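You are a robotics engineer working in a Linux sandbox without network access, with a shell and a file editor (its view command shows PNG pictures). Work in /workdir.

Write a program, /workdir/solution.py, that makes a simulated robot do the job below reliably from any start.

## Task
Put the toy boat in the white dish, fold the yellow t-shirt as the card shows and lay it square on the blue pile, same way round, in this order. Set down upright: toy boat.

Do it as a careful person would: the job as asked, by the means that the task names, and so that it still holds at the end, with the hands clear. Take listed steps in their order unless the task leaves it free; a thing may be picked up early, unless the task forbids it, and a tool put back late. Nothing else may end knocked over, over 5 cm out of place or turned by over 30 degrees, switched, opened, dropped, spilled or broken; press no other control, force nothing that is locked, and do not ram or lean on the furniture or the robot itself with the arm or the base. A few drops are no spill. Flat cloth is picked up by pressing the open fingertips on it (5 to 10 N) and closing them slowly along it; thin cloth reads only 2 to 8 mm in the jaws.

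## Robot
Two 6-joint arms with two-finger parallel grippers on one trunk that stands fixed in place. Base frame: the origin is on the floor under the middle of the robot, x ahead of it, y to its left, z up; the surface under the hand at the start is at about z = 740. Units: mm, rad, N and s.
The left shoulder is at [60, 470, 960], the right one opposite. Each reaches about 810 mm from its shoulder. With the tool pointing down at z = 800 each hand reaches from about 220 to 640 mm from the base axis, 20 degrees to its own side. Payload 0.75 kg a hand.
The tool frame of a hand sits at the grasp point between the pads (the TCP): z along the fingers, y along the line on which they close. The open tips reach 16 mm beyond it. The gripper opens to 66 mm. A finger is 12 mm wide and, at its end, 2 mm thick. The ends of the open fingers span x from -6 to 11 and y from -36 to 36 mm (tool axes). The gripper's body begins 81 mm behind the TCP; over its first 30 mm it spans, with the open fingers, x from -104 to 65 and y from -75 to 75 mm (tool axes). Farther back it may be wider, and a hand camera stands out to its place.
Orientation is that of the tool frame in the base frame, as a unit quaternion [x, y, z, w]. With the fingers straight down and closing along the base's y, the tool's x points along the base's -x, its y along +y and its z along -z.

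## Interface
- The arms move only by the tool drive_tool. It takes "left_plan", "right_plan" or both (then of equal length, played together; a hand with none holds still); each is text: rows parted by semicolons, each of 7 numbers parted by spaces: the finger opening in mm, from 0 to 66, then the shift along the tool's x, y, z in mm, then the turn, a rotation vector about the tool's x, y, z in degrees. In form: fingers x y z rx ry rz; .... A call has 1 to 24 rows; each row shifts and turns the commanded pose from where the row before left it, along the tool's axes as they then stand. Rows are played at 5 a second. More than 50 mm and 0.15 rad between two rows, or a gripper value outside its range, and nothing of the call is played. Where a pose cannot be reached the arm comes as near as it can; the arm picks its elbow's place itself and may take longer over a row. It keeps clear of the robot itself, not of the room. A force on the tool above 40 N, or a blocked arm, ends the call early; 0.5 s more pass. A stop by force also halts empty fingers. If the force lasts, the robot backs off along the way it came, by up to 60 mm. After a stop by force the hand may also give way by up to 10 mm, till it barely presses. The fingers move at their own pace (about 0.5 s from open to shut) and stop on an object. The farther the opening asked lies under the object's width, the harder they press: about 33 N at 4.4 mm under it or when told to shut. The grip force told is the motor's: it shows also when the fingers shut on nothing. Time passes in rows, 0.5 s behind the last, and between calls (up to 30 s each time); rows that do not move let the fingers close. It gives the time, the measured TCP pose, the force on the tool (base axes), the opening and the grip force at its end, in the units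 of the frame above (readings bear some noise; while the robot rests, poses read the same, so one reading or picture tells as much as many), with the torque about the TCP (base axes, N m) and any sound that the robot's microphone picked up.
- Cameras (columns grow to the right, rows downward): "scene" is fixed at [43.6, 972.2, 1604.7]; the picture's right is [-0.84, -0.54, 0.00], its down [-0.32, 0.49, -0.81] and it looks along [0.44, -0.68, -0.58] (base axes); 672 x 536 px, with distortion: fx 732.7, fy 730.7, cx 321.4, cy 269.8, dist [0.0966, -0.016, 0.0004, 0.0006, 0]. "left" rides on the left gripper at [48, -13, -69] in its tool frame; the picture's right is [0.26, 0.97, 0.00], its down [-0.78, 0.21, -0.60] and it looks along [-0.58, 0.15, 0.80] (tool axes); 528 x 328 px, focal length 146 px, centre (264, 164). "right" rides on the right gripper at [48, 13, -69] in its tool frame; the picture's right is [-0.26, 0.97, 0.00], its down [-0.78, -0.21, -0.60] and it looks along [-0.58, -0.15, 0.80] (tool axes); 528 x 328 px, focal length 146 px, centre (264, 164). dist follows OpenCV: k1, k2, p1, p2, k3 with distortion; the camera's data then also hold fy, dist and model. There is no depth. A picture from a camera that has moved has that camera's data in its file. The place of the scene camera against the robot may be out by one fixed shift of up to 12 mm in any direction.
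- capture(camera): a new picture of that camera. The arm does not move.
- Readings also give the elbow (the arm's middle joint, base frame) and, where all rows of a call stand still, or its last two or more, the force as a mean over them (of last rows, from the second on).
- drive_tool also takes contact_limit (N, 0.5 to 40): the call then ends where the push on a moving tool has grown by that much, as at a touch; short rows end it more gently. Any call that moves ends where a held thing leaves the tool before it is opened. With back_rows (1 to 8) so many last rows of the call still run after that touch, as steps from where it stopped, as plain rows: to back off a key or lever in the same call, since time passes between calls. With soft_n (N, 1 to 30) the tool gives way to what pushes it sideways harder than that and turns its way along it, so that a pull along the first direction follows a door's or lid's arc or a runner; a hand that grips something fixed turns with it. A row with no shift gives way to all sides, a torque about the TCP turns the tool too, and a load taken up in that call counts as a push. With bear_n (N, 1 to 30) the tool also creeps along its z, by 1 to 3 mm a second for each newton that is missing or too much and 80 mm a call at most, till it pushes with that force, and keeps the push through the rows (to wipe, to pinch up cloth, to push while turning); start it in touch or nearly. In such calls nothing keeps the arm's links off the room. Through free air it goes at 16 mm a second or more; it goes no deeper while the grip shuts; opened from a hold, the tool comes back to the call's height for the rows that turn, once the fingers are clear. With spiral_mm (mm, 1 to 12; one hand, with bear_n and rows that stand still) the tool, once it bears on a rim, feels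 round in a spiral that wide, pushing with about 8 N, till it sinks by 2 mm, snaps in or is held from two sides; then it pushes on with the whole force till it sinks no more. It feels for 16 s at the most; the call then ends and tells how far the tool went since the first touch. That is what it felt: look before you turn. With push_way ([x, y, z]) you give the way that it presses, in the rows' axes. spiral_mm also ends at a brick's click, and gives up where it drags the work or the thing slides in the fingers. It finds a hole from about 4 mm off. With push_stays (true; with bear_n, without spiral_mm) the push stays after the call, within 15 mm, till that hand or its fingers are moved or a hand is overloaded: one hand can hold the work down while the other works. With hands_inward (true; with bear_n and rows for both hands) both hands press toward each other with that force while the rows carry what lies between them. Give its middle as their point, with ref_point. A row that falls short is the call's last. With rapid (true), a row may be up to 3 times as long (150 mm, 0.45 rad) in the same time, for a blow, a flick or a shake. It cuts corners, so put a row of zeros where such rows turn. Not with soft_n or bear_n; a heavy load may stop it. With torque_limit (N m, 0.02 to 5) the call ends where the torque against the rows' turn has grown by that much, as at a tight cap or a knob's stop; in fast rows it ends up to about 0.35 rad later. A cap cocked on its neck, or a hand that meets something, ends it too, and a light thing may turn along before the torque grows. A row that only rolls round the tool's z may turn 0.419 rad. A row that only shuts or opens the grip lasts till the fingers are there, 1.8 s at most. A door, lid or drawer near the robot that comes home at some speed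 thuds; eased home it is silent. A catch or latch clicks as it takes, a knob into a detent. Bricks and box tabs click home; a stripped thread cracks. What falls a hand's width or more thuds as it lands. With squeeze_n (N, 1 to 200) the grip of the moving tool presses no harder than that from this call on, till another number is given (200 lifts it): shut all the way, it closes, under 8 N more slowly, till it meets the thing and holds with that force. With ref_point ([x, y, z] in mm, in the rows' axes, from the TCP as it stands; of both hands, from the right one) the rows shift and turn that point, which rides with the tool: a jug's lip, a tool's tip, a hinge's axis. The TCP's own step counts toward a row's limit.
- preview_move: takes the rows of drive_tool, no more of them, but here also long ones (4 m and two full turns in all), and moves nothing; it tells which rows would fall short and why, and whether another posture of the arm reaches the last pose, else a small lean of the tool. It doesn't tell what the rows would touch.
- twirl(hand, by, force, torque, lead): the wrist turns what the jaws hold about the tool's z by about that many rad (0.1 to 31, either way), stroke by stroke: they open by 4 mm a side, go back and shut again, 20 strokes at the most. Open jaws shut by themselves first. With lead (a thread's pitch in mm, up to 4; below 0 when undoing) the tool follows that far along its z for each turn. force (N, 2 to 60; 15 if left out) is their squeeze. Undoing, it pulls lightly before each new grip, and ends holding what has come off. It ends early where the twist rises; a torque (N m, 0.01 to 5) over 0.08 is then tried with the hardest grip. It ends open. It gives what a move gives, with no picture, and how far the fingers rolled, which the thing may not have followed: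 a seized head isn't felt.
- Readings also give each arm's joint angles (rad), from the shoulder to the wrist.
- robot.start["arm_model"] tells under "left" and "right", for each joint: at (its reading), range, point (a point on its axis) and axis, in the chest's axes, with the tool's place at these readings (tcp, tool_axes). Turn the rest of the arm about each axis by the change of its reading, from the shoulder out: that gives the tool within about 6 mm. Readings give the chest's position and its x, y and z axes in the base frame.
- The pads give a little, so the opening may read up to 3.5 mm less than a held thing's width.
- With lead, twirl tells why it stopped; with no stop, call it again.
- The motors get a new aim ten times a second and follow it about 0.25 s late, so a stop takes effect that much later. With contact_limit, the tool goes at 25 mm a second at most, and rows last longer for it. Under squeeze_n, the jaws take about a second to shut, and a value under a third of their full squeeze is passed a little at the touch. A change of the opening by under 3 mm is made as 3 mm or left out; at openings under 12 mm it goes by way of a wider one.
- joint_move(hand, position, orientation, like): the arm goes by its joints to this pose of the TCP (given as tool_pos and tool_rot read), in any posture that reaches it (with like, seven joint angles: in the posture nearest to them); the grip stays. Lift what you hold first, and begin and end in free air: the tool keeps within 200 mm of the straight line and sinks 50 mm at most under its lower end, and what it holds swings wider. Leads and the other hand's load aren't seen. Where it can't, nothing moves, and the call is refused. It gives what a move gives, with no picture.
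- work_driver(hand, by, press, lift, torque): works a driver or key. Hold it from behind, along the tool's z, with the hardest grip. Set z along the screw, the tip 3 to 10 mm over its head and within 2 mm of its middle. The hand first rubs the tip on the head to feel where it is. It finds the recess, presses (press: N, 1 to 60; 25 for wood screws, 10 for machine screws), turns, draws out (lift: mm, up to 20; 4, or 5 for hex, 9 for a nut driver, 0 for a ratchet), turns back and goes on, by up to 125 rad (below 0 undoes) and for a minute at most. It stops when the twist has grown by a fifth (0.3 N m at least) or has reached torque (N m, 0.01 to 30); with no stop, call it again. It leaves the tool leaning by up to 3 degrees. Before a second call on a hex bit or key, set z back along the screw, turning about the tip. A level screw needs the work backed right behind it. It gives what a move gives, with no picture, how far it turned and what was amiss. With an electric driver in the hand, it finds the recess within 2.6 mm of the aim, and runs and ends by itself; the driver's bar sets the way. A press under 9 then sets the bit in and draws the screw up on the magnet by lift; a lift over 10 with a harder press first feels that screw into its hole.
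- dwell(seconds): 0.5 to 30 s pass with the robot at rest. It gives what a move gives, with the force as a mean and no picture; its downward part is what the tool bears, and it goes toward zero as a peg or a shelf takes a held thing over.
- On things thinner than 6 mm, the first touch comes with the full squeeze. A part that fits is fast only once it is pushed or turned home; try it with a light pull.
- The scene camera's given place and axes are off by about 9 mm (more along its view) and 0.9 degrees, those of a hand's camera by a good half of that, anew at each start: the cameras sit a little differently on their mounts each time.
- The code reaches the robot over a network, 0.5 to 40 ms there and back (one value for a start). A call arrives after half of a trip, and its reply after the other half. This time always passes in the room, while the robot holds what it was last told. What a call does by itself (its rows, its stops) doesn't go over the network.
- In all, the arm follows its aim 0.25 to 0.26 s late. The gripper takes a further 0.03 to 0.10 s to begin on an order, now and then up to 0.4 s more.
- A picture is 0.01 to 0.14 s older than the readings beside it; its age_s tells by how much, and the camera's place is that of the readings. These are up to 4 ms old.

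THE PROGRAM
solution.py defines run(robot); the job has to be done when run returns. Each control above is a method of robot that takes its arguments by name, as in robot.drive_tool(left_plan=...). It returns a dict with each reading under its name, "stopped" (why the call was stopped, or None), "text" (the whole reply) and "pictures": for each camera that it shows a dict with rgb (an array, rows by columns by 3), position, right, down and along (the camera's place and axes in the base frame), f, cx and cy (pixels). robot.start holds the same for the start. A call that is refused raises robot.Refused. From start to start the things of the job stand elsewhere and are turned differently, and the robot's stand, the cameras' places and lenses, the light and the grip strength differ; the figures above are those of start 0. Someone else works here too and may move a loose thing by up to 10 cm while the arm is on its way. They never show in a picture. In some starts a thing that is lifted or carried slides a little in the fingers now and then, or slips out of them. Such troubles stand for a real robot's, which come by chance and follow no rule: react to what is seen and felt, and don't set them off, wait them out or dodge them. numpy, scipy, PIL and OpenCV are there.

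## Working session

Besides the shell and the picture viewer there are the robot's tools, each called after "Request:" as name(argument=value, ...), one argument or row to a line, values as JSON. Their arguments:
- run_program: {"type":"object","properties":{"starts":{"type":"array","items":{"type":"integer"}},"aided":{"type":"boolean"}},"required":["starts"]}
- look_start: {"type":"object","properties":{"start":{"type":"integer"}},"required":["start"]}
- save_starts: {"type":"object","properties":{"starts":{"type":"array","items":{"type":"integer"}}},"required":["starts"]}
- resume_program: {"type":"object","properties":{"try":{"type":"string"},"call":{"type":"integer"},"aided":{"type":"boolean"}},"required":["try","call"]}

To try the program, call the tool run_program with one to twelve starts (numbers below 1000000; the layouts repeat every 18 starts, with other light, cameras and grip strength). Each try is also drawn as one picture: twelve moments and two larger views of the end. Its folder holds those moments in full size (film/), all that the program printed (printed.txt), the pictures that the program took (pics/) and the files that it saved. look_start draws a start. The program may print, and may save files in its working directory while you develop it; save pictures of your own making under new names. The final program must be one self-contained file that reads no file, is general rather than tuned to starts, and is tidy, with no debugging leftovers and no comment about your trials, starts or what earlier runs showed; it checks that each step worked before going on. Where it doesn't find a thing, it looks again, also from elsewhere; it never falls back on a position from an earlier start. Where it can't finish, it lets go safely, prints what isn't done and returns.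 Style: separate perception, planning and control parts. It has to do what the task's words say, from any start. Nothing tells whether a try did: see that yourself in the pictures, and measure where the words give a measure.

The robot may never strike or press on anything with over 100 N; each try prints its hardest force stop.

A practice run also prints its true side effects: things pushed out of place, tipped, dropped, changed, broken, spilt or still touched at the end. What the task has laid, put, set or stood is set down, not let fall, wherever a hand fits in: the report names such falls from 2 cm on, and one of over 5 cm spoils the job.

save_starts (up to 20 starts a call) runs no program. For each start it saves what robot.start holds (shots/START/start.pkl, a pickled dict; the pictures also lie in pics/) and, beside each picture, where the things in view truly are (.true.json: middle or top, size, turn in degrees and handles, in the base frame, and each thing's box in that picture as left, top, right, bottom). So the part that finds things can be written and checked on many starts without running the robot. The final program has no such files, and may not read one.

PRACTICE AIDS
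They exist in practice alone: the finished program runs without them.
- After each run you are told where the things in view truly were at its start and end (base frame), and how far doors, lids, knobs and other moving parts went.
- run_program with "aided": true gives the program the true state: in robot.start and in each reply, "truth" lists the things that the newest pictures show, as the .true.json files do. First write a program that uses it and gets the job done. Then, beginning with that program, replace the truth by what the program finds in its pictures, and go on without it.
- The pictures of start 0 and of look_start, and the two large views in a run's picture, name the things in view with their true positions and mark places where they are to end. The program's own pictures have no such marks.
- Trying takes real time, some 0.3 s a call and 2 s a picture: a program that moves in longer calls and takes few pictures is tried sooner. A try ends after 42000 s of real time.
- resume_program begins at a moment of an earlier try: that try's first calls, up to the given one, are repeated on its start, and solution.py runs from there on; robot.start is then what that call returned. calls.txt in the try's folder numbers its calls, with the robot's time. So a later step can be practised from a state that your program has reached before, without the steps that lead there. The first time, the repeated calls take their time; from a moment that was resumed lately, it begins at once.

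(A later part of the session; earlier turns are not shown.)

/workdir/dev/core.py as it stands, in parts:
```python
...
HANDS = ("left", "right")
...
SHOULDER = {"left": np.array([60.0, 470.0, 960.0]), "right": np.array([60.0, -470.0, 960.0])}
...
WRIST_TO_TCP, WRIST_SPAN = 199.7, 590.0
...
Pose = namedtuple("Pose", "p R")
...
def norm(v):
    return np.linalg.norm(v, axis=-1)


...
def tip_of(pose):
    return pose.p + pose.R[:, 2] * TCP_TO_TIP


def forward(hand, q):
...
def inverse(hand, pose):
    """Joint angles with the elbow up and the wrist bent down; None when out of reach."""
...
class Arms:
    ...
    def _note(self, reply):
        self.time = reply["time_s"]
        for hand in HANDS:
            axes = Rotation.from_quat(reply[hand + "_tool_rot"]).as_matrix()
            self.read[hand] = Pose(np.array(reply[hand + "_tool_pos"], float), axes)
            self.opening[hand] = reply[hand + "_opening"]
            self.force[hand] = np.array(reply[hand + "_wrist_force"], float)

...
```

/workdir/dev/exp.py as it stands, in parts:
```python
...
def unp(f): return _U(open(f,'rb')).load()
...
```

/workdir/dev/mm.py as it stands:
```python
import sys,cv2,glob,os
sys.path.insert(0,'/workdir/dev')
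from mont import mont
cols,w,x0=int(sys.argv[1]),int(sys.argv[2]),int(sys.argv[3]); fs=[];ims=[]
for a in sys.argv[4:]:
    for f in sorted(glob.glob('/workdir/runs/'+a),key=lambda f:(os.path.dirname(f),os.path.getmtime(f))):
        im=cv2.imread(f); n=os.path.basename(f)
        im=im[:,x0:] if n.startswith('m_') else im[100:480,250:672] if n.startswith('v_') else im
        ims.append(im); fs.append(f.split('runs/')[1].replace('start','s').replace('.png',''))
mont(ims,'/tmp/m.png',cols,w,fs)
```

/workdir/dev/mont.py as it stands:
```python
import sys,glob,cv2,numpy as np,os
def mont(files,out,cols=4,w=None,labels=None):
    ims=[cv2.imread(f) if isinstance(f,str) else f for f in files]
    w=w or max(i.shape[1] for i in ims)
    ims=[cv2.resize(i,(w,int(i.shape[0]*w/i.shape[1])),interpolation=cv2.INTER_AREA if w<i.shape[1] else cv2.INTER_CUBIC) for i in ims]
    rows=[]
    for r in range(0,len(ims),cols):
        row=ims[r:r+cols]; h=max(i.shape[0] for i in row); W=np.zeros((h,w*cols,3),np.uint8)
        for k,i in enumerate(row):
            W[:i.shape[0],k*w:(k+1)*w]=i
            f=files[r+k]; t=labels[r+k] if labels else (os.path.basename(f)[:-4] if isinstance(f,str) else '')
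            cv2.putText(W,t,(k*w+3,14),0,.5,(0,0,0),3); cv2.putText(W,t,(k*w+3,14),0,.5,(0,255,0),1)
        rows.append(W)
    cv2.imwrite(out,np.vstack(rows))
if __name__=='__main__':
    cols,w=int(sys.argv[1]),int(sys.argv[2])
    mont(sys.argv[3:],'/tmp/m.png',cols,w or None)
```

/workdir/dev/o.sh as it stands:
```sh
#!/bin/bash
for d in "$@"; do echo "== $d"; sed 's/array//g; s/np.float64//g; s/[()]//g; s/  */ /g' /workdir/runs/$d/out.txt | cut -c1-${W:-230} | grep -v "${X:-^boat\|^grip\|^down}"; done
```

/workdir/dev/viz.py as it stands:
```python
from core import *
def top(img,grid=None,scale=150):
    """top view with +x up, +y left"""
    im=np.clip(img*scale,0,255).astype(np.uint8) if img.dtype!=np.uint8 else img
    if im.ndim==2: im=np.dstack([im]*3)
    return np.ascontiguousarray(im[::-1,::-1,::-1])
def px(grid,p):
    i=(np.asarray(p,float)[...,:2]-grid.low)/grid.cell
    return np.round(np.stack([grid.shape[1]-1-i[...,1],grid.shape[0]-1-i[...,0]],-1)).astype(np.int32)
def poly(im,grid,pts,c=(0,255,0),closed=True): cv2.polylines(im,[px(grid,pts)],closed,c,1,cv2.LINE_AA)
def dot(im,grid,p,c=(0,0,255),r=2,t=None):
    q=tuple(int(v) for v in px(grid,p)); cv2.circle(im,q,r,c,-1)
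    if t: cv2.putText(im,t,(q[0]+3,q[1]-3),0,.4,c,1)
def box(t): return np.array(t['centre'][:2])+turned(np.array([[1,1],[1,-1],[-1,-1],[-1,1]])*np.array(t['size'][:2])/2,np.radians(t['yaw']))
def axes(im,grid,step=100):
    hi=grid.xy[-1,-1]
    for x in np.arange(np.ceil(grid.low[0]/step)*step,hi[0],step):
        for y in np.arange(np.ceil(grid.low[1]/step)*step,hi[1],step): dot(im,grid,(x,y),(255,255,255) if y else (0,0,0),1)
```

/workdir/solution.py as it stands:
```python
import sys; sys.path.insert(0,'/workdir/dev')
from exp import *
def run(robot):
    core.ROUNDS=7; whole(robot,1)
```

View /tmp/m.png

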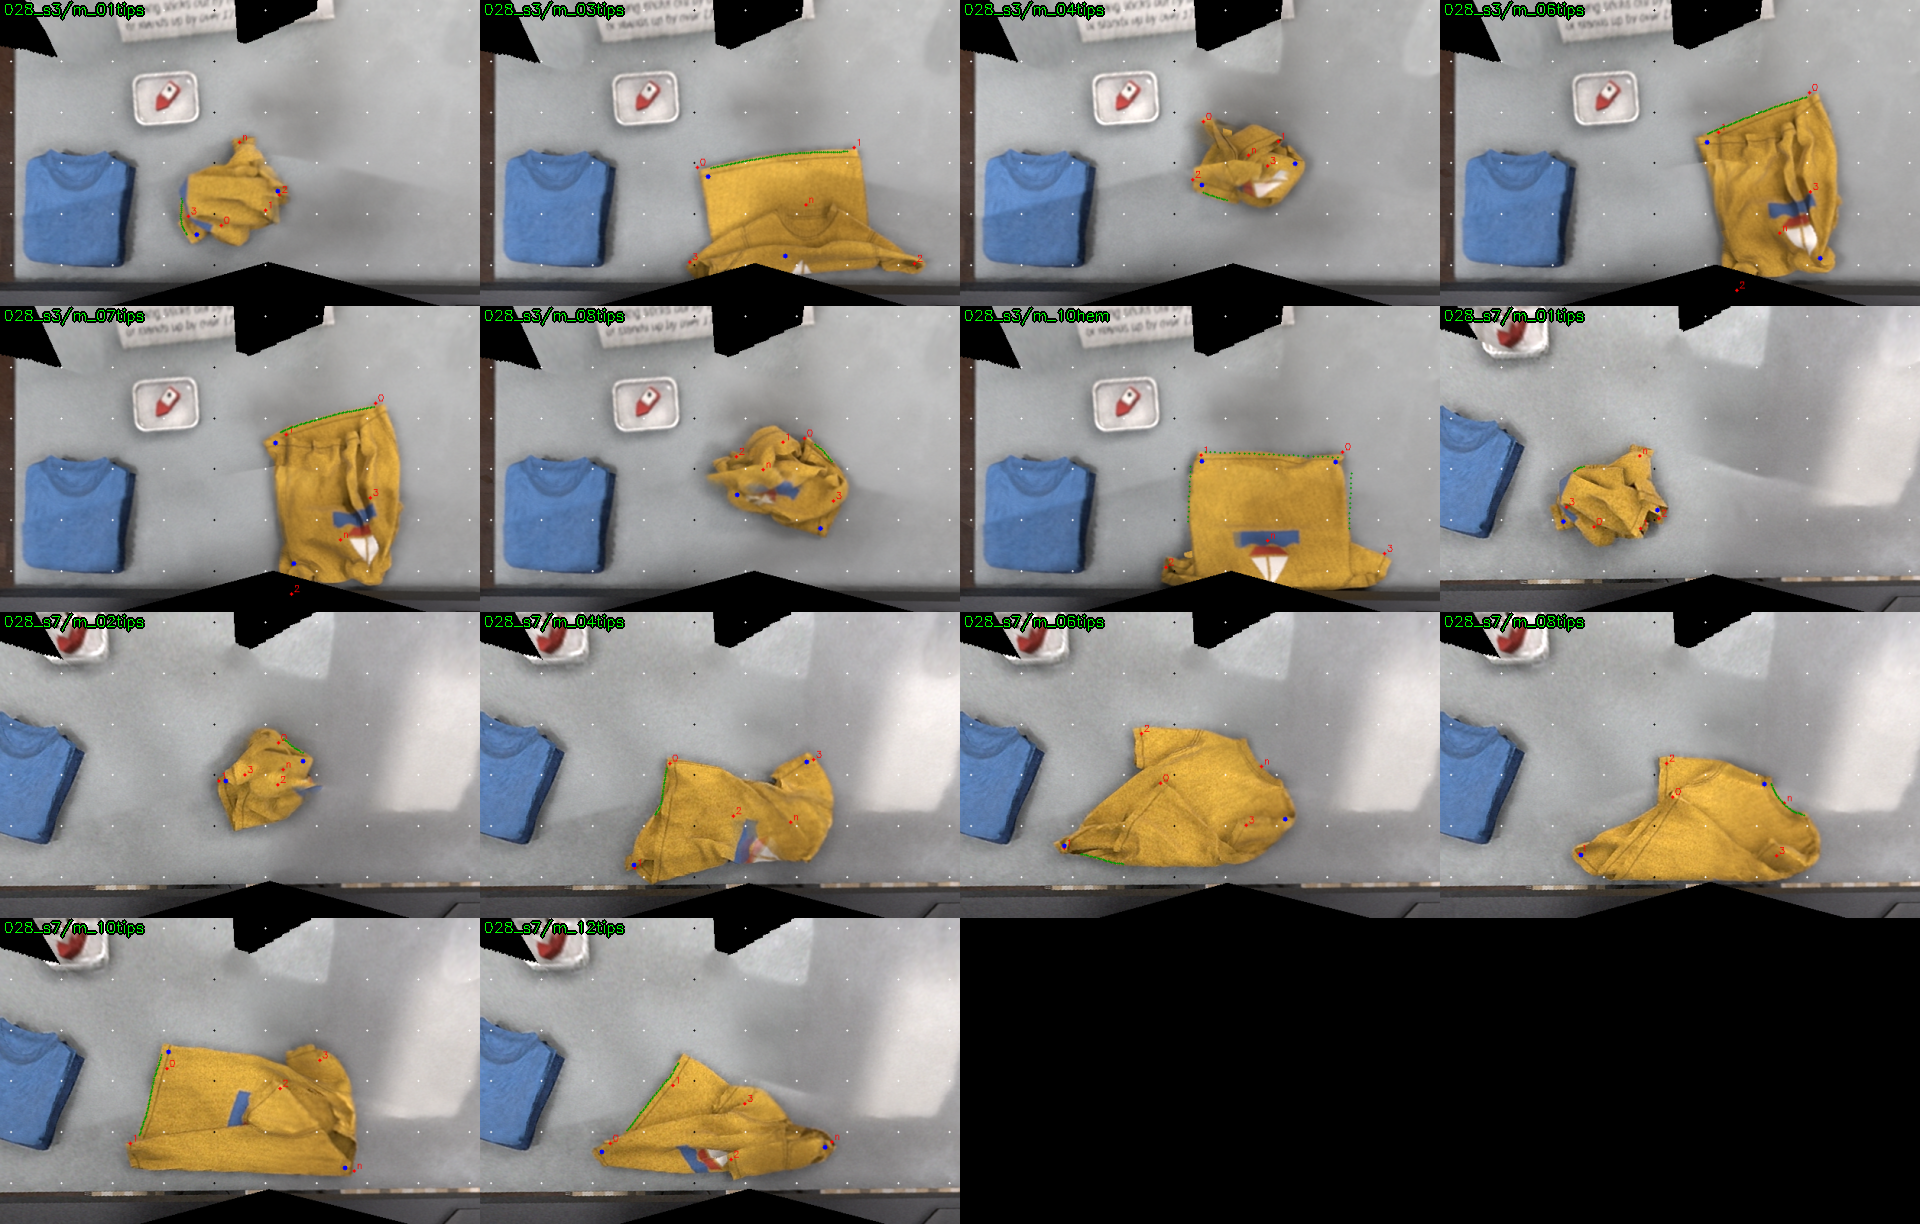

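```bash
cd /workdir/dev; cat src/p10_kin.py
```

```text
# ======================================================================================
# Geometry and kinematics
# ======================================================================================

SHOULDER = {"left": np.array([60.0, 470.0, 960.0]), "right": np.array([60.0, -470.0, 960.0])}
MIRROR = {"left": -1.0, "right": 1.0}
UPPER_ARM = np.array([60.0, 0.0, 300.0])
UPPER_ARM_LOWEST = 1.385
FOREARM = 300.0
WRIST_TO_TCP, WRIST_SPAN = 199.7, 590.0
TCP_TO_TIP, TIP_TO_BODY = 16.0, 97.0
TRUNK_FACE, TRUNK_TOP = 170.0, 865.0
JOINT_LOW = np.array([-3.05, -1.81, 0.2, -3.05, -1.83, -3.05])
JOINT_HIGH = np.array([3.05, 1.22, 3.10, 3.05, 2.19, 3.05])

Pose = namedtuple("Pose", "p R")


def other(hand):
    return "left" if hand == "right" else "right"


def norm(v):
    return np.linalg.norm(v, axis=-1)


def unit(v):
    v = np.asarray(v, float)
    return v / np.maximum(norm(v), 1e-9)[..., None]


def wrap(angle):
    return (angle + np.pi) % (2 * np.pi) - np.pi


def heading(v):
    return np.arctan2(v[1], v[0])


def direction(angle):
    return np.array([np.cos(angle), np.sin(angle)])


def left_of(v):
    return np.array([-v[1], v[0]])


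def at_height(xy, z):
    xy = np.asarray(xy, float)[..., :2]
    return np.concatenate([xy, np.full(xy.shape[:-1] + (1,), z)], axis=-1)


def rot_y(angle):
    c, s = np.cos(angle), np.sin(angle)
    return np.array([[c, 0, s], [0, 1, 0], [-s, 0, c]])


def rot_z(angle):
    c, s = np.cos(angle), np.sin(angle)
    return np.array([[c, -s, 0], [s, c, 0], [0, 0, 1]])


def turned(points, angle):
    return np.asarray(points, float) @ rot_z(angle)[:2, :2].T


def from_rotvec(vector):
    return Rotation.from_rotvec(vector).as_matrix()


def to_rotvec(matrix):
    return Rotation.from_matrix(matrix).as_rotvec()


def moved(pose, shift):
    return Pose(pose.p + shift, pose.R)


def blend(a, b, t):
    return Pose(a.p + (b.p - a.p) * t, a.R @ from_rotvec(to_rotvec(a.R.T @ b.R) * t))


def tool_axes(yaw, lean=0.0, toward=None):
    """Fingers down and closing across `yaw`, then leaned to point toward an azimuth."""
    toward = yaw if toward is None else toward
    axis = np.array([np.sin(toward), -np.cos(toward), 0.0])
    return from_rotvec(axis * lean) @ rot_z(yaw) @ np.diag([-1.0, 1.0, -1.0])


def tip_pose(tip, axes):
    """The tool pose that has the middle between the fingertips at `tip`."""
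    return Pose(np.asarray(tip, float) - axes[:, 2] * TCP_TO_TIP, axes)


def tip_of(pose):
    return pose.p + pose.R[:, 2] * TCP_TO_TIP


def forward(hand, q):
    sign = MIRROR[hand]
    upper = rot_z(sign * q[0]) @ rot_y(q[1])
    fore = upper @ rot_y(q[2])
    axes = fore @ rot_z(sign * q[3]) @ rot_y(q[4]) @ rot_z(sign * q[5])
    wrist = SHOULDER[hand] + upper @ UPPER_ARM + fore[:, 2] * FOREARM
    return Pose(wrist + axes[:, 2] * WRIST_TO_TCP, axes)


def inverse(hand, pose):
    """Joint angles with the elbow up and the wrist bent down; None when out of reach."""
    sign, upper = MIRROR[hand], norm(UPPER_ARM)
    crank = np.arctan2(UPPER_ARM[0], UPPER_ARM[2])
    wrist = pose.p - pose.R[:, 2] * WRIST_TO_TCP - SHOULDER[hand]
    span = norm(wrist)
    if not 60 < span < upper + FOREARM:
        return None
    swing = heading(wrist)
    rise = np.arccos((upper ** 2 + span ** 2 - FOREARM ** 2) / (2 * upper * span))
    shoulder = np.arctan2(norm(wrist[:2]), wrist[2]) - rise - crank
    elbow = np.arccos((span ** 2 - upper ** 2 - FOREARM ** 2) / (2 * upper * FOREARM)) + crank
    rest = (rot_z(swing) @ rot_y(shoulder + elbow)).T @ pose.R
    return np.array([sign * swing, shoulder, elbow, sign * np.arctan2(rest[1, 2], rest[0, 2]),
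                     np.arccos(np.clip(rest[2, 2], -1, 1)), sign * np.arctan2(rest[2, 1], -rest[2, 0])])


def within_span(hand, pose):
    """Whether shoulder and elbow bring the wrist to this pose with a margin."""
    wrist = pose.p - pose.R[:, 2] * WRIST_TO_TCP - SHOULDER[hand]
    lowest_elbow = np.array([np.sin(UPPER_ARM_LOWEST), np.cos(UPPER_ARM_LOWEST)]) * norm(UPPER_ARM)
    in_plane = np.array([norm(wrist[:2]), wrist[2]])
    return 60 < norm(wrist) < WRIST_SPAN and (in_plane[1] > lowest_elbow[1] or norm(in_plane - lowest_elbow) < FOREARM)


def clear_of_trunk(pose):
    """Whether the gripper stays off the robot's trunk, a low slab behind the table's edge."""
    tip = tip_of(pose)
    body = tip - pose.R[:, 2] * TIP_TO_BODY
    return tip[2] > TRUNK_TOP or (tip[0] > 205 and body[0] > 268 - 0.3 * (tip[2] - TABLE_Z))


def reachable(hand, pose):
    """Whether the arm takes this pose inside its limits and away from singular postures."""
    if not (within_span(hand, pose) and clear_of_trunk(pose)):
        return False
    q = inverse(hand, pose)
    return bool(np.all(q > JOINT_LOW + 0.1) and np.all(q < JOINT_HIGH - 0.02)
                and 0.2 < q[4] < 2.07 and abs(q[3]) < 1.9 and abs(q[5]) < 2.9)


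# The gripper's body, its camera, its fingers and the wrist, as corners of boxes in the tool's axes.
GRIPPER_BOXES = np.array([[[-104, -75, -135], [65, 75, -81]], [[28, -34, -95], [62, 34, -60]],
                          [[-15, -50, -81], [15, 50, -20]], [[-8, -30, -20], [11, 30, 16]],
                          [[-50, -50, -250], [50, 50, -135]]], float)
GRIPPER_POINTS = np.array([point for box in GRIPPER_BOXES for point in itertools.product(*np.linspace(*box, 4).T)])


def body_points(pose):
    """Points all over the gripper behind its fingers."""
    return pose.p + GRIPPER_POINTS[GRIPPER_POINTS[:, 2] < -50] @ pose.R.T


def hand_gap(a, b):
    """About how much room is left between two grippers at these poses."""
    def gap(one, two):
        points = (one.p + GRIPPER_POINTS @ one.R.T - two.p) @ two.R
        beyond = np.maximum(GRIPPER_BOXES[:, 0] - points[:, None], points[:, None] - GRIPPER_BOXES[:, 1])
        return (norm(np.maximum(beyond, 0)) + np.minimum(beyond.max(axis=-1), 0)).min()

    return 200.0 if norm(a.p - b.p) > 520 else min(gap(a, b), gap(b, a))


def azimuth(hand, point):
    return heading(np.asarray(point)[:2] - SHOULDER[hand][:2])


def leaned(pose, angle, toward):
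    """The pose turned about its fingertips, so that it points more toward an azimuth."""
    return tip_pose(tip_of(pose), from_rotvec(np.array([np.sin(toward), -np.cos(toward), 0.0]) * angle) @ pose.R)


def yaw_of(axes):
    """The tool's yaw, once its lean is taken out."""
    upright = from_rotvec(unit(np.cross(axes[:, 2], -UP)) * np.arccos(np.clip(-axes[2, 2], -1, 1))) @ axes
    return heading(-upright[:, 0])


def made_reachable(hand, pose):
    """The pose with as little lean added or taken away as lets the arm reach it; None if none does."""
    if reachable(hand, pose):
        return pose
    tip = tip_of(pose)
    for share in (0.0, 0.5, 1.0):
        start = tip_pose(tip, blend(pose, Pose(tip, tool_axes(yaw_of(pose.R))), share).R)
        straight_wrist = within_span(hand, start) and inverse(hand, start)[4] < 1.2
        for sign, angle in itertools.product((-1, 1) if straight_wrist else (1, -1), np.arange(0.0, 1.7, 0.02)):
            trial = leaned(start, sign * angle, azimuth(hand, tip))
            for _ in range(20):
                trial = trial if clear_of_trunk(trial) else leaned(trial, 0.04, np.pi)
            if reachable(hand, trial):
                return trial
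    return None


def kept_apart(poses, movable, gap):
    """Both hands' poses, the movable ones turned about their fingertips until the gap is kept; or None."""
    poses = dict(poses)
    turns = [from_rotvec(0.05 * unit(axis)) for axis in itertools.product((-1, 0, 1), (-1, 0, 1), (0,)) if any(axis)]
    for _ in range(25):
        if hand_gap(*poses.values()) >= gap:
            return poses
        for hand in movable:
            trials = [tip_pose(tip_of(poses[hand]), turn @ poses[hand].R) for turn in turns + [rot_z(0.1), rot_z(-0.1)]]
            trials = [trial for trial in trials if reachable(hand, trial) and body_points(trial)[:, 2].min() > TABLE_Z + 8]
            poses[hand] = max(trials, key=lambda trial: hand_gap(trial, poses[other(hand)]), default=poses[hand])
    return None
```

```bash
cd /workdir; cat dev/harness.py | head -80; sed -n 195,222p runs/028_start1/calls.txt | cut -c1-260; ls runs/028_start1
```

```text
import re,os,sys,time,pickle,json
os.environ['OMP_NUM_THREADS']=os.environ['OPENBLAS_NUM_THREADS']='1'
import numpy as np, cv2
cv2.setNumThreads(1)
np.set_printoptions(precision=1,suppress=True,linewidth=220)
class Spy:
    def __init__(s,robot):
        s._r=robot; s.start=robot.start; s.Refused=robot.Refused; s.n=0; s.t0=time.time(); s.t=robot.start.get('time_s',0)
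        s.truth={}; s._truth(robot.start); s.f=open('calls.log','w',buffering=1); s.limit=1e9; s.tx=open('texts.log','w',buffering=1)
        sys.stdout=open('out.txt','w',buffering=1)
        s.no=int(os.getcwd().split('start')[-1].split('_')[0])
    def _truth(s,r):
        seen=set()
        for t in r.get('truth',[]):
            k=t['name']+('_top' if 'top' in t else '')
            if k=='folded blue t-shirt' and t['centre'][2]<760: continue
            s.truth[k]=t
    def __getattr__(s,name):
        f=getattr(s._r,name)
        def g(**kw):
            if time.time()-s.t0>s.limit: raise SystemExit
            r=f(**kw); s.n+=1; s._truth(r); s.t=r.get('time_s',s.t); s.last=r
            s.f.write(json.dumps(dict(n=s.n,name=name,real=round(time.time()-s.t0,1),kw=kw,r={k:v for k,v in r.items() if k not in('pictures','text','truth')},shirt=s.truth.get('yellow t-shirt') if name=='capture' else None))+'\n')
            if name!='capture': s.tx.write(f'{s.n} {name} '+' '.join(k for k in kw if 'plan' not in k)+' | '+' / '.join(l for l in r.get('text','').split('\n') if not re.match(r'(left|right|chest|time_s|truth)[_ :]',l))[:600]+'\n')
            if r.get('stopped'): s.say('STOPPED',r['stopped'])
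            return r
        return g
    def say(s,*a): print(f'[{s.n} t={s.t} r={time.time()-s.t0:.0f}]',*a)
195 229.2 s drive_tool
196 229.2 s capture
197 229.3 s capture
198 232.8 s drive_tool
199 233.8 s drive_tool
200 234.6 s drive_tool
201 235.5 s drive_tool
202 236.9 s drive_tool
203 238.4 s drive_tool
204 240.2 s drive_tool
205 241.2 s drive_tool
206 242.0 s joint_move
207 243.4 s drive_tool
208 244.3 s drive_tool
209 245.1 s drive_tool
210 246.1 s drive_tool
211 247.4 s drive_tool
212 249.0 s drive_tool
213 250.8 s drive_tool
214 251.8 s drive_tool
215 252.6 s joint_move
216 253.9 s drive_tool
217 254.9 s drive_tool
218 255.6 s drive_tool
219 256.6 s drive_tool
220 257.9 s drive_tool
221 259.5 s drive_tool
222 263.3 s drive_tool
bench.pkl
calls.log
calls.txt
film
film.png
m_01tips.png
m_03hem.png
m_05tips.png
m_07tips.png
m_09tips.png
m_11hem.png
m_12tips.png
m_st.png
out.txt
pics
printed.txt
s_01tips.pkl
s_03hem.pkl
s_05tips.pkl
s_07tips.pkl
s_09tips.pkl
s_11hem.pkl
s_12tips.pkl
s_st.pkl
solution.py
texts.log
v_02stretch.png
v_04hem.png
v_06stretch.png
v_08stretch.png
v_10stretch.png
v_13stretch.png
```

```bash
cd /workdir/dev; cat > pst2.py <<'E'
from exp import *
import glob,json
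rows=[]
for d in sys.argv[1:]:
  for f in sorted(glob.glob(f'/workdir/runs/{d}/calls.log')):
    E=unp(f.replace('calls.log','bench.pkl'))[0]
    C=[json.loads(l) for l in open(f)]
    def P(c,h):
        r=c['r']; p=Pose(np.array(r[h+'_tool_pos']),Rotation.from_quat(r[h+'_tool_rot']).as_matrix()); q=inverse(h,p)
        return forward(h,q+E[h][:6]) if q is not None else p
    for i,c in enumerate(C):
        if 'bear_n' in c['kw']:
            for h in HANDS:
                if h+'_plan' in c['kw']:
                    a,b,e=P(C[i-1],h),P(c,h),P(C[i+1],h)
                    w=norm(b.p-b.R[:,2]*WRIST_TO_TCP-SHOULDER[h])
                    rows.append((f.split('/')[-2][4:],c['n'],h,C[i+1]['r'][h+'_opening'],round(w),*np.round(np.degrees([np.arcsin(b.R[2,1]),np.arcsin(e.R[2,1]),np.arccos(-b.R[2,2])]),1),*np.round([tip_of(x)[2]-740 for x in(a,b,e)],1),*[x['r'][h+'_wrist_force'][2] for x in(C[i-1],c,C[i+1])],round(c['r']['time_s']-C[i-1]['r']['time_s'],1)))
print('run n hand open wrist roll_b roll_e lean z_a z_b z_e Fa Fb Fe dt')
for r in rows:
    if r[3]<1.85: print(*r)
for h in HANDS:
    A=np.array([r[3:] for r in rows if r[2]==h and r[3]>=1.85 and r[9]<25]); print(h,len(A)); print(np.percentile(A,[3,15,50,85,97],axis=0))
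E
python3 pst2.py '028_*'
```

```text
run n hand open wrist roll_b roll_e lean z_a z_b z_e Fa Fb Fe dt
start0 143 left 0.0 588 -0.2 0.0 7.1 2.3 2.3 2.6 9.3 10.3 5.8 1.3
start1 202 left 0.0 579 0.1 0.1 7.2 3.7 3.4 3.8 9.4 9.9 5.7 1.4
start1 211 left 0.0 583 -0.2 0.2 7.0 3.8 3.8 4.1 10.6 10.8 5.0 1.3
start1 241 left 1.8 578 0.1 0.2 22.3 8.3 8.3 8.4 12.7 9.6 5.8 1.3
start10 126 left 0.0 498 1.2 0.5 35.1 13.7 13.9 7.3 20.8 9.8 1.5 1.3
start10 135 left 0.0 510 0.7 0.4 24.7 9.2 9.3 6.3 15.6 9.9 0.5 1.3
start10 144 left 0.0 500 0.8 1.0 21.4 7.6 7.7 7.9 12.2 9.7 5.9 1.3
start11 192 left 0.0 531 0.0 -0.3 41.8 4.3 4.3 4.2 10.4 11.9 5.0 1.3
start11 201 left 0.0 538 -0.0 -0.0 38.3 3.6 3.9 3.8 12.1 10.7 3.4 1.3
start11 210 left 0.0 548 -0.2 -0.3 34.6 3.2 3.0 3.4 10.4 11.8 4.0 1.4
start3 161 left 0.0 583 -0.8 -0.7 32.7 6.1 6.0 5.8 -0.4 7.3 5.3 1.3
start3 170 left 0.0 572 -0.2 -0.3 35.9 6.2 5.9 6.2 10.3 10.5 3.2 1.3
start3 179 left 0.0 573 -0.6 -0.9 39.0 6.6 6.3 6.1 11.5 10.6 5.1 1.3
start3 197 left 1.7 560 -3.1 -3.2 42.6 6.1 6.1 5.4 16.1 12.3 5.0 1.3
start5 184 left 1.6 529 0.2 0.4 42.5 6.3 6.3 6.3 15.5 13.0 7.2 1.3
start7 115 right 1.8 472 -0.1 0.0 0.8 12.8 13.9 12.8 26.3 9.3 1.2 1.4
start9 64 left 1.8 450 0.2 -0.6 0.4 6.7 7.0 7.2 16.7 8.3 1.1 1.3
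left 66
[[  2.  371.   -1.   -1.4   0.3   1.4   1.3   1.6   4.8   7.9   0.3   1.3]
 [  2.2 457.8  -0.6  -0.6   1.    2.1   2.1   2.1   7.7   9.3   1.6   1.3]
 [  2.9 553.5  -0.1  -0.1  14.2   4.    4.    3.6  10.2  10.2   4.5   1.3]
 [  4.5 586.    0.4   0.4  31.2   6.7   6.8   6.7  13.4  11.    5.7   1.4]
 [  8.1 588.    1.    1.   42.5   9.7   9.8   9.4  17.4  12.3   7.3   1.4]]
right 90
[[  2.2 299.3  -0.9  -1.    0.1   1.1   1.1   1.4   6.8   6.5  -3.4   1.3]
 [  2.9 373.4  -0.5  -0.5   0.2   2.2   2.2   2.3   8.7   8.4  -0.9   1.3]
 [  3.6 495.   -0.1   0.   10.7   4.2   4.5   4.8  12.4  10.1   4.4   1.3]
 [  6.1 576.6   0.3   0.3  34.5   7.3   7.4   7.4  18.5  11.5   6.    1.4]
 [  7.7 587.3   0.7   0.8  43.4  10.5  10.6  10.4  27.7  12.9   8.5   1.4]]
```

```bash
cd /workdir; grep -l bear_n runs/*/solution.py dev/*.py dev/src*/*.py 2>/dev/null; ls dev; for d in runs/0[0-2]*; do n=$(grep -c bear_n $d/calls.log 2>/dev/null); [ "${n:-0}" -gt 0 ] && echo -n "$(basename $d):$n "; done
```

```text
dev/core.py
dev/final.py
dev/pst2.py
dev/src/p70_cloth.py
dev/src_026/p70_cloth.py
__pycache__
bot.py
build.py
cl.py
core.py
e1.py
e2.py
e3.py
ed.py
exp.py
final.py
fitm.py
fold1.py
fr.py
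fric.py
fric2.py
harness.py
kin.py
lay1.py
mm.py
mock.py
mont.py
o.sh
pst.py
pst2.py
rooms.pkl
rooms.py
sfm.py
src
src_026
t1.py
t10.py
t11.py
t12.py
t13.py
t14.py
t15.py
t16.py
t17.py
t18.py
t2.py
t3.py
t4.py
t5.py
t6.py
t7.py
t8.py
t9.py
tcal.py
tmos.py
viz.py
010_start6:1 011_start6:5 012_start6:5 013_start6:5 016_start6:4 017_start6:2 018_start6:2 019_start6:2 020_start0:4 020_start1:1 020_start11:3 020_start14:3 020_start16:3 020_start2:4 020_start3:3 020_start4:3 020_start5:3 020_start6:3 020_start7:3 020_start8:3 022_start0:5 022_start1:4 022_start11:6 022_start14:6 022_start2:3 022_start3:1 022_start4:1 022_start7:4 023_start2:3 024_start2:5 025_start7:9 026_start7:5 028_start0:9 028_start1:9 028_start10:11 028_start11:9 028_start2:7 028_start3:10 028_start4:14 028_start5:7 028_start6:7 028_start7:7 028_start8:7 028_start9:7 
```

```bash
cd /workdir/dev; cat > pst3.py <<'E'
import sys,glob,json,collections
import numpy as np
for f in sorted(glob.glob('/workdir/runs/0*/calls.log')):
    try: C=[json.loads(l) for l in open(f)]
    except Exception: continue
    out=[]
    for i,c in enumerate(C[:-1]):
        if 'bear_n' in c['kw']:
            for h in('left','right'):
                if h+'_plan' in c['kw']:
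                    g=[float(r.split()[0]) for r in c['kw'][h+'_plan'].split(';')]
                    inb=g[-1]<1
                    e=c if inb else C[i+1]
                    out.append(f"{h[0]}{'B' if inb else 'p'}{int(g[0])}:{e['r'][h+'_opening']}")
    if out and not f.split('/')[-2].startswith('028'): print(f.split('/')[-2],' '.join(out))
E
python3 pst3.py | cut -c1-260
```

```text
010_start6 lp30:2.8 rp30:3.0
011_start6 rp30:2.6 rp30:3.4 rp30:2.2 rp30:3.6 rp28:4.0
012_start6 lp30:1.8 rp30:3.6 rp30:2.2 rp30:4.0 lp30:4.0 rp30:1.4 lp40:2.8 rp40:4.0
013_start6 lp30:1.8 rp30:3.6 rp30:2.8 rp30:4.8 lp30:2.8 rp30:0.0 lp40:3.6 rp40:4.2
016_start6 rp30:4.0 rp30:3.6 lp30:3.2 rp30:4.4 lp40:3.2 rp40:7.8
017_start6 rp50:9.0 lp50:11.0
018_start6 rp50:10.8 lp50:7.6
019_start6 lp50:0.0 rp50:7.4 lp50:6.8
020_start0 rp32:0.0 rp32:3.6 lp32:2.3 rp32:2.1
020_start1 rp32:4.2
020_start11 rp32:6.8 lp32:3.4 rp32:4.6
020_start14 rp32:3.6 lp32:2.5 rp32:2.3
020_start16 rp32:3.4 lp32:3.4 rp32:1.9
020_start2 rp32:0.0 rp32:4.0 lp32:4.6 rp32:2.0
020_start3 rp32:3.1 lp32:3.7 rp32:4.1
020_start4 rp32:3.8 lp32:2.5 rp32:3.5
020_start5 rp32:3.1 lp32:2.9 rp32:4.2
020_start6 rp32:2.0 lp32:3.6 rp32:3.2
020_start7 rp32:3.9 lp32:4.6 rp32:2.1
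020_start8 rp32:5.7 lp32:3.0 rp32:1.9
022_start0 lp32:2.7 rp32:6.5 lp32:2.3 rp32:7.8 lp32:2.3 rp32:3.0 lp32:7.8 rp32:7.0 lp32:7.4 rp32:1.7
022_start1 lp32:2.2 rp32:7.4 lp32:1.9 rp32:7.0 lp32:2.7 rp32:7.8 lp32:4.6 rp32:6.2
022_start11 lp32:2.3 rp32:6.5 lp32:2.7 rp32:6.5 lp32:0.0 rp32:7.2 lp32:0.0 lp32:8.0 lp32:2.3 rp32:2.3
022_start14 lp32:2.3 rp32:0.0 rp32:2.1 lp32:6.7 rp32:4.2 lp32:3.6 rp32:2.7 lp32:6.7 rp32:2.1 lp32:2.5 rp32:2.5
022_start2 lp32:2.3 rp32:6.6 lp32:6.6 rp32:3.3 lp32:2.6 rp32:3.3
022_start3 lp32:2.4 rp32:4.4
022_start4 lp32:3.2 rp32:2.5
022_start7 lp32:2.3 rp32:2.8 lp32:2.5 rp32:2.1 lp32:3.9 rp32:3.0 lp32:1.8 rp32:3.2
023_start2 rp32:2.3 rp32:6.3 lp32:3.0 rp32:2.3
024_start2 rp32:3.6 rp32:3.0 lp32:2.6 rp32:2.6 lp40:5.6 rp40:4.3 lp48:5.0 rp48:7.9
025_start7 rp32:6.4 rp32:5.3 lp32:1.6 rp32:1.8 lp36:2.3 rp36:5.5 lp48:4.1 rp48:4.6 lp36:3.2 lp36:3.7 lp36:2.3 lp36:3.0
026_start7 rp32:3.9 rp32:4.6 lp32:2.3 rp32:7.1 lp36:3.2 rp36:5.3 lp48:5.5 rp48:7.4
```

```bash
cd /workdir/dev; cat t18.py; python3 t18.py 028_start{0,2,4,5,6,8,9,10} 2>&1 | cut -c1-250; for s in 0 2 4 5 6 8 9 10; do W=200 ./o.sh 028_start$s | grep -E '^(==|package|on pile|fold held|hem \{)' ; done
```

```text
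from exp import *
import re,ast
for run in sys.argv[1:]:
    L=open(f'/workdir/runs/{run}/out.txt').read().splitlines(); pile=pk=None
    for l in L:
        nums=lambda s:[float(x) for x in re.findall(r'-?\d+\.?\d*(?:e-?\d+)?',s.replace('float64',''))]
        if l.startswith('package'): pk=nums(l)
        if l.startswith('pile Box'): n=nums(l); pile=Frame(V(n[0],n[1]),n[2])
        m=re.match(r'\[.*?\] (over|\d\dpile) (.*)',l)
        if m and pile:
            n=np.array(nums(m[2])); P=n[:15].reshape(5,3); f=lambda p:'(%4.0f %4.0f %4.0f)'%(*pile.local(p),p[2]-782)
            print(run[4:],m[1][-4:],'len %.0f'%pk[3],'hemL,R',f(P[0]),f(P[1]),'slvR,L',f(P[2]),f(P[3]),'neck',f(P[4]),*(['tips',f(n[15:18]),f(n[18:21])] if m[1]=='over' else ['top',n[15]-782]))
start0 over len 213 hemL,R (  98   45   79) (  74  -45   84) slvR,L (  69  -22   94) (  60   -9  114) neck ( 121    4   28) tips (  93   70  219) (  78  -65  220)
start0 pile len 213 hemL,R (  59   55    6) (  21  -67   13) slvR,L (  30  -18    6) (  12  -16   14) neck ( 105   22    2) top 46.0
start2 over len 222 hemL,R (  61   71   68) (  83  -59  130) slvR,L (  81  -92   47) (  70  -31   61) neck (  89   32    1) tips (  94   86  219) (  87  -87  225)
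start2 pile len 222 hemL,R (  46   68    3) ( -17  -70    7) slvR,L (  88  -91    1) (  73  -22   10) neck (  87   34    1) top 44.0
start4 over len 226 hemL,R (  87   29   91) (  84  -24  153) slvR,L (  59  -47  126) (  79   -0  112) neck ( 109    3   31) tips (  92   74  229) (  95  -79  233)
start4 pile len 226 hemL,R (  12   32    5) ( -29  -24   19) slvR,L (  16  -47    1) (  41   -0    1) neck (  98   24    3) top 43.0
start4 pile len 226 hemL,R (  10   30    2) ( -28  -25   18) slvR,L (  14  -49    1) (  38   -4    3) neck ( 107   -2    1) top 44.0
start4 pile len 226 hemL,R (  11   32    1) ( -27  -26   19) slvR,L (  14  -50    1) (  39   -7    6) neck ( 129  -10    4) top 42.0
start4 pile len 226 hemL,R (  13   32    1) ( -26  -27   19) slvR,L (  15  -50    1) (  45  -10    9) neck ( 134   -6  -29) top 43.0
start5 over len 223 hemL,R (  88   62   86) (  65   -5  107) slvR,L (  85  -42  148) (  76  -55   96) neck ( 128  -20   37) tips (  96   69  230) (  83  -69  228)
start5 pile len 223 hemL,R (  29   67   14) (   5  -11    2) slvR,L (   1  -41   23) (  31  -38    0) neck (  87  -20    1) top 49.0
start6 over len 216 hemL,R (  57   60   79) (  67  -21  134) slvR,L (  58  -82   43) (  71   -7   55) neck (  91   53    6) tips (  93   79  220) (  85  -78  214)
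start6 pile len 216 hemL,R (  26   53    4) ( -26  -24   19) slvR,L (  61  -74    0) (  66   -4    5) neck (  83   55    2) top 55.0
start8 over len 218 hemL,R (  74   41   72) (  81  -63  128) slvR,L (  91  -75   31) (  61  -21   77) neck ( 107   49   13) tips (  91   72  227) (  84  -76  223)
start8 pile len 218 hemL,R (  50   32    7) (   3  -52   13) slvR,L (  87  -86    1) (  58  -26    9) neck ( 122   61  -28) top 47.0
start9 over len 212 hemL,R (  87   22   65) (  74  -40  101) slvR,L (  87  -52  137) (  77  -65  114) neck ( 112  -17   21) tips (  86   70  217) (  88  -74  215)
start9 pile len 212 hemL,R (  44    4    6) (  -2  -55    6) slvR,L (   1  -63   12) (  13  -80    1) neck (  77  -28    1) top 60.0
start10 over len 221 hemL,R (  82   52   75) (  73  -13  110) slvR,L (  85   -5   90) (  87  -54   89) neck ( 122   39   22) tips (  92   71  229) (  90  -64  220)
start10 pile len 221 hemL,R (  48   58    5) (  13  -17    9) slvR,L (  59   -1    1) (  46  -48    1) neck ( 126   43  -13) top 45.0
== 028_start0
hem {'left': [401.4, 64.1], 'right': [398.7, -35.5]}
package Boxcentre=[ 342.4, -173.5], yaw=0.4832089781023637, size=[213.4, 178. ] -0.6 [[208.3, 61.9], [208.1, -66.9]]
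fold held {'left': 8.4, 'right': 6.1}
on pile Boxcentre=[361.9, 243.9], yaw=0.27205145493625305, size=[199.8, 192.5] Boxcentre=[359.9, 240.6], yaw=0.25709162930419016, size=[212., 178.] off [2.8 2.7] 0.9 4.2
== 028_start2
hem {'left': [416.8, 80.2], 'right': [381.3, -63.1]}
package Boxcentre=[ 355.3, -197.9], yaw=0.3684009516831513, size=[221.7, 206.3] -10.2 [[221.6, 64.6], [197.1, -96.7]]
fold held {'left': 4.0, 'right': 4.6}
on pile Boxcentre=[375.5, 198.6], yaw=0.41543024157489933, size=[218.2, 209.9] Boxcentre=[371.2, 202.1], yaw=0.263272442062699, size=[209.7, 181.2] off [ 3.3 -4.5] 8.7 22.2
== 028_start4
hem {'left': [399.3, 53.8], 'right': [391.4, -53.9]}
package Boxcentre=[ 321.7, -236.3], yaw=0.49077645753062665, size=[226.3, 198.4] -4.4 [[221.6, 67.8], [217.4, -84.6]]
fold held {'left': 4.5, 'right': 7.8}
on pile Boxcentre=[557.5, 142.3], yaw=-0.4690237042067992, size=[204., 175.] Boxcentre=[559.4, 124.2], yaw=-0.591100630225728, size=[211.2, 181.2] off [-11.7 14. ] 7.0 27.0
on pile Boxcentre=[555.4, 132.9], yaw=-0.48789969809011935, size=[204.3, 178.5] Boxcentre=[568.7, 115.3], yaw=-0.5487669025291256, size=[211.2, 181.2] off [-20.5 8. ] 3.5 26.1
on pile Boxcentre=[559.6, 122.8], yaw=-0.537098617497597, size=[208.9, 174.9] Boxcentre=[579.6, 107.2], yaw=-0.5132473706699623, size=[211.2, 181.2] off [-25.1 3.7] -1.4 27.2
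on pile Boxcentre=[561. , 116.1], yaw=-0.5539281054199533, size=[203.8, 175.6] Boxcentre=[583.2, 103.2], yaw=-0.41040598854771854, size=[211.2, 181.2] off [-25.5 3. ] -8.2 39.1
== 028_start5
hem {'left': [415.2, 71.5], 'right': [415.5, -36.3]}
package Boxcentre=[ 361.9, -164.3], yaw=0.43538200809805894, size=[223.3, 181.5] -5.1 [[230.7, 57.1], [221.3, -74.2]]
fold held {'left': 7.0, 'right': 8.3}
on pile Boxcentre=[343.5, 268.5], yaw=0.10239688663862706, size=[192.8, 194.5] Boxcentre=[356.3, 271.3], yaw=0.16115029179710372, size=[208.3, 177.2] off [-13.1 -0.7] -3.4 18.9
== 028_start6
hem {'left': [418.5, 63.4], 'right': [395.7, -44.1]}
package Boxcentre=[ 356.8, -191.9], yaw=0.45555288807528926, size=[215.9, 194.4] -5.7 [[224.4, 52. ], [210.2, -92. ]]
fold held {'left': 6.8, 'right': 7.2}
on pile Boxcentre=[364.4, 211.5], yaw=0.07194309739261817, size=[206.7, 196.2] Boxcentre=[370.1, 208.8], yaw=0.016078437680188337, size=[210. , 178.9] off [-5.7 2.8] 3.2 11.3
== 028_start8
hem {'left': [416. , 63.1], 'right': [392.9, -43.6]}
package Boxcentre=[ 352.3, -164.4], yaw=0.3267515965758935, size=[218.5, 178.6] -7.1 [[209.7, 49.8], [210.9, -84.4]]
fold held {'left': 7.8, 'right': 6.0}
on pile Boxcentre=[386.1, 285.7], yaw=-0.18381790201709863, size=[217.5, 201.6] Boxcentre=[380.7, 279.7], yaw=-0.1811370531294429, size=[213.3, 178.5] off [4.2 6.8] -0.2 7.1
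== 028_start9
hem {'left': [413.6, 64.1], 'right': [406.1, -18.8]}
package Boxcentre=[ 358.2, -165.6], yaw=0.2841710718989519, size=[212.4, 175.3] -8.8 [[215.6, 49. ], [208.6, -78.4]]
fold held {'left': 7.4, 'right': 4.1}
on pile Boxcentre=[344.2, 266.5], yaw=-0.2243617612141408, size=[176.6, 175.4] Boxcentre=[347.3, 273.3], yaw=-0.046045521012436245, size=[210.3, 176.4] off [-2.8 -7. ] -10.2 24.0
== 028_start10
hem {'left': [421.5, 63.6], 'right': [399.2, -50.7]}
package Boxcentre=[ 343.9, -172.8], yaw=0.4015117734981373, size=[221.1, 168.8] -4.9 [[213.3, 38.4], [211.9, -84.6]]
fold held {'left': 8.2, 'right': 7.8}
on pile Boxcentre=[377.9, 250.7], yaw=0.4220830723800303, size=[197.5, 158.2] Boxcentre=[376.1, 238.1], yaw=0.3094336703779002, size=[203. , 180.4] off [ 5.6 11.5] 6.5 23.1
```

```bash
cd /workdir; python3 dev/mm.py 5 384 0 '028_start[0245]/m_st.png' '028_start[689]/m_st.png' '028_start10/m_st.png' '024_start2/m_st*.png' '026_start7/m_st*.png'; cat dev/fr.py
```

```text
"""rectified fold stages: python3 dev/fr.py RUN…  -> /tmp/m.png ; rows = runs"""
import sys; sys.path.insert(0,'/workdir/dev')
from exp import *
import glob,re
rows=[]
for run in sys.argv[1:]:
    txt=open(f'/workdir/runs/{run}/out.txt').read().splitlines(); fr=None; ims=[]
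    for l in txt:
        m=re.match(r'frame \[\s*(\S+)\s+(\S+?)\s*\] (\S+)',l)
        if m: fr=Frame(V(float(m[1]),float(m[2])),np.radians(float(m[3])))
        m=re.match(r'\[.*?\] (\d\d(fold|package)) ',l)
        if m and fr is not None:
            S,t,room=load(f'{run}/s_{m[1]}'); G=Grid((-30,-235),(460,235),1.6)
            class W: xy=fr.world(G.xy); shape=G.shape
            im=top(mosaic(S,W,750 if m[2]=='fold' else 756)[0],scale=170)
            for u in range(0,451,25):
                for v in (-91,0,91): dot(im,G,V(u,v),(0,120,0),1)
            if t:
                for i,p in enumerate(t['own_corners']): dot(im,G,fr.local(p),t=str(i))
            cv2.putText(im,run[4:]+' '+m[1],(3,12),0,0.4,(0,0,255)); ims.append(im)
    rows.append(ims)
n=max(map(len,rows)); z=np.zeros_like([r for r in rows if r][0][0])
cv2.imwrite('/tmp/m.png',np.vstack([np.hstack(r+[z]*(n-len(r))) for r in rows]))
```

View /tmp/m.png

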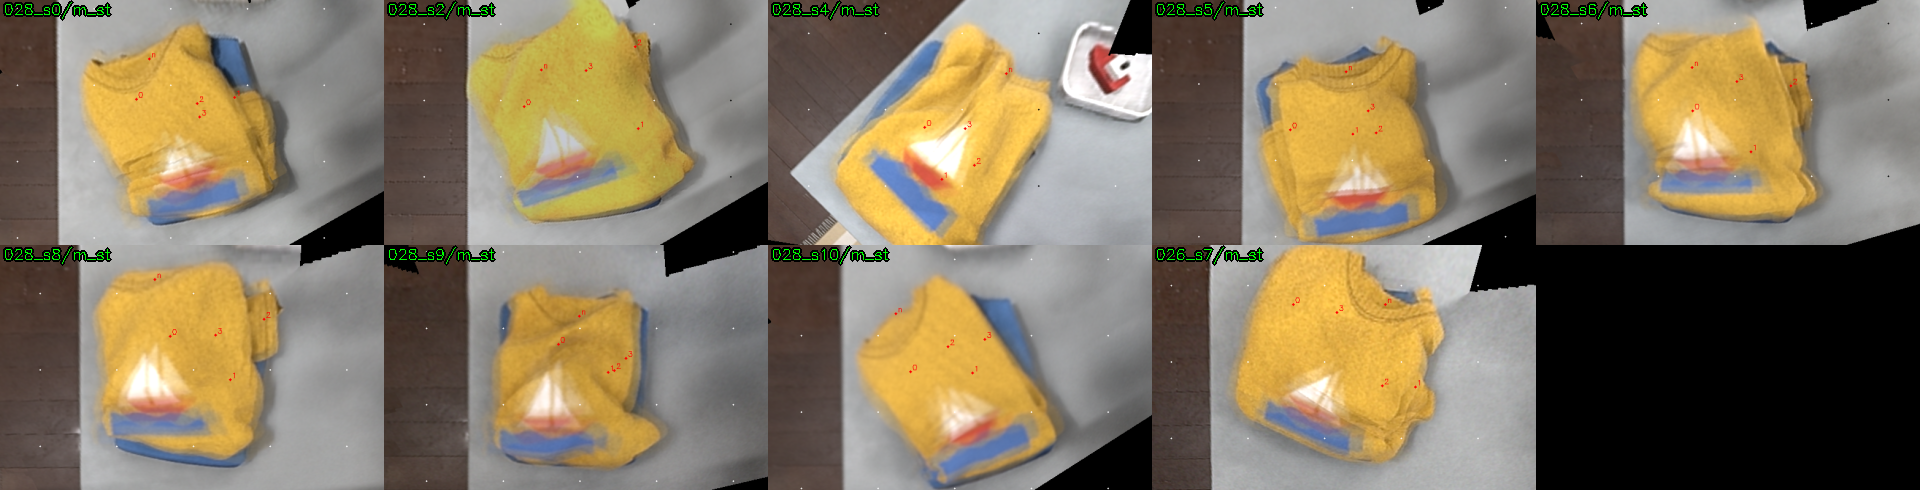

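```bash
cd /workdir; for r in 013 016 017 018 019; do echo "#### $r"; cat runs/${r}_start6/solution.py | cut -c1-220 | tail -n +2; done | head -150
```

```text
#### 013
from fold1 import *
def run(robot):
    R,B,C=resumed(robot,'006_start6'); k=(RUN-12)%3; R.say('variant',k,time.time())
    f=Fold(R,B,C,Frame(V(246,-286),np.radians(37)))
    try:
        f.lay({'left':(V(566,-26),np.radians(64)),'right':(V(649,-293),np.radians(-26))},[0,70,70][k])
        f.look('lay',FLAT_OUTLINE,z=745)
        f.sides(['sleeve','sleeve','corner'][k])
        f.hem([0.0,0.8,0.0][k])
    except Exception: traceback.print_exc(file=sys.stdout)
    R.say('end',time.time())
#### 016
from fold1 import *
def run(robot):
    R,B,C=resumed(robot,'006_start6')
    f=Fold(R,B,C,Frame(V(273,-309),np.radians(42)))
    try:
        f.look('lay',FLAT_OUTLINE,z=745)
        f.right(); f.left(); f.hem()
    except Exception: traceback.print_exc(file=sys.stdout)
#### 017
from fold1 import *
def run(robot):
    R,B,C=resumed(robot,'006_start6')
    f=Move(R,B,C,Frame(V(273,-270),np.radians(39)))
    try:
        f.box('h'); f.drag(V(15,75)); f.box('d'); f.flip()
    except Exception: traceback.print_exc(file=sys.stdout)
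#### 018
from fold1 import *
def run(robot):
    R,B,C=resumed(robot,'006_start6')
    f=Move(R,B,C,Frame(V(273,-270),np.radians(39)))
    try:
        f.box('h'); f.drag(V(15,75)); f.box('d'); f.flip()
    except Exception: traceback.print_exc(file=sys.stdout)
#### 019
from fold1 import *
def run(robot):
    R,B,C=resumed(robot,'006_start6')
    f=Move(R,B,C,Frame(V(273,-270),np.radians(39)))
    try:
        f.b=Box(V(352,-226),0.675,V(194,178)); f.flip2(60); f.slide()
    except Exception: traceback.print_exc(file=sys.stdout)
```

```bash
cd /workdir; python3 dev/fr.py 028_start5 028_start9 028_start0; ls runs/024_start2 runs/017_start6 runs/018_start6 runs/019_start6 | tr '\n' ' '
```

```text
runs/017_start6: bench.pkl calls.log calls.txt film film.png m_d.png m_h.png m_pile.png out.txt pics printed.txt s_d.pkl s_h.pkl s_pile.pkl solution.py v_end.png v_laid.png v_over.png v_up.png  runs/018_start6: bench.pkl calls.log calls.txt film film.png m_d.png m_h.png m_pile.png out.txt pics printed.txt s_d.pkl s_h.pkl s_pile.pkl solution.py v_end.png v_laid.png v_over.png v_up.png  runs/019_start6: bench.pkl calls.log calls.txt film film.png m_pile.png m_slid.png out.txt pics printed.txt s_pile.pkl s_slid.pkl solution.py v_end.png v_flipped.png v_over.png v_up.png  runs/024_start2: bench.pkl calls.log calls.txt film film.png m_01flat.png m_02r1.png m_03r2.png m_04strip.png m_06package.png m_10pile.png out.txt pics printed.txt s_01flat.pkl s_02r1.pkl s_03r2.pkl s_04strip.pkl s_06package.pkl s_10pile.pkl solution.py texts.log v_05hemdown.png v_07end.png v_08up.png v_09over.png v_11laid.png 
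```

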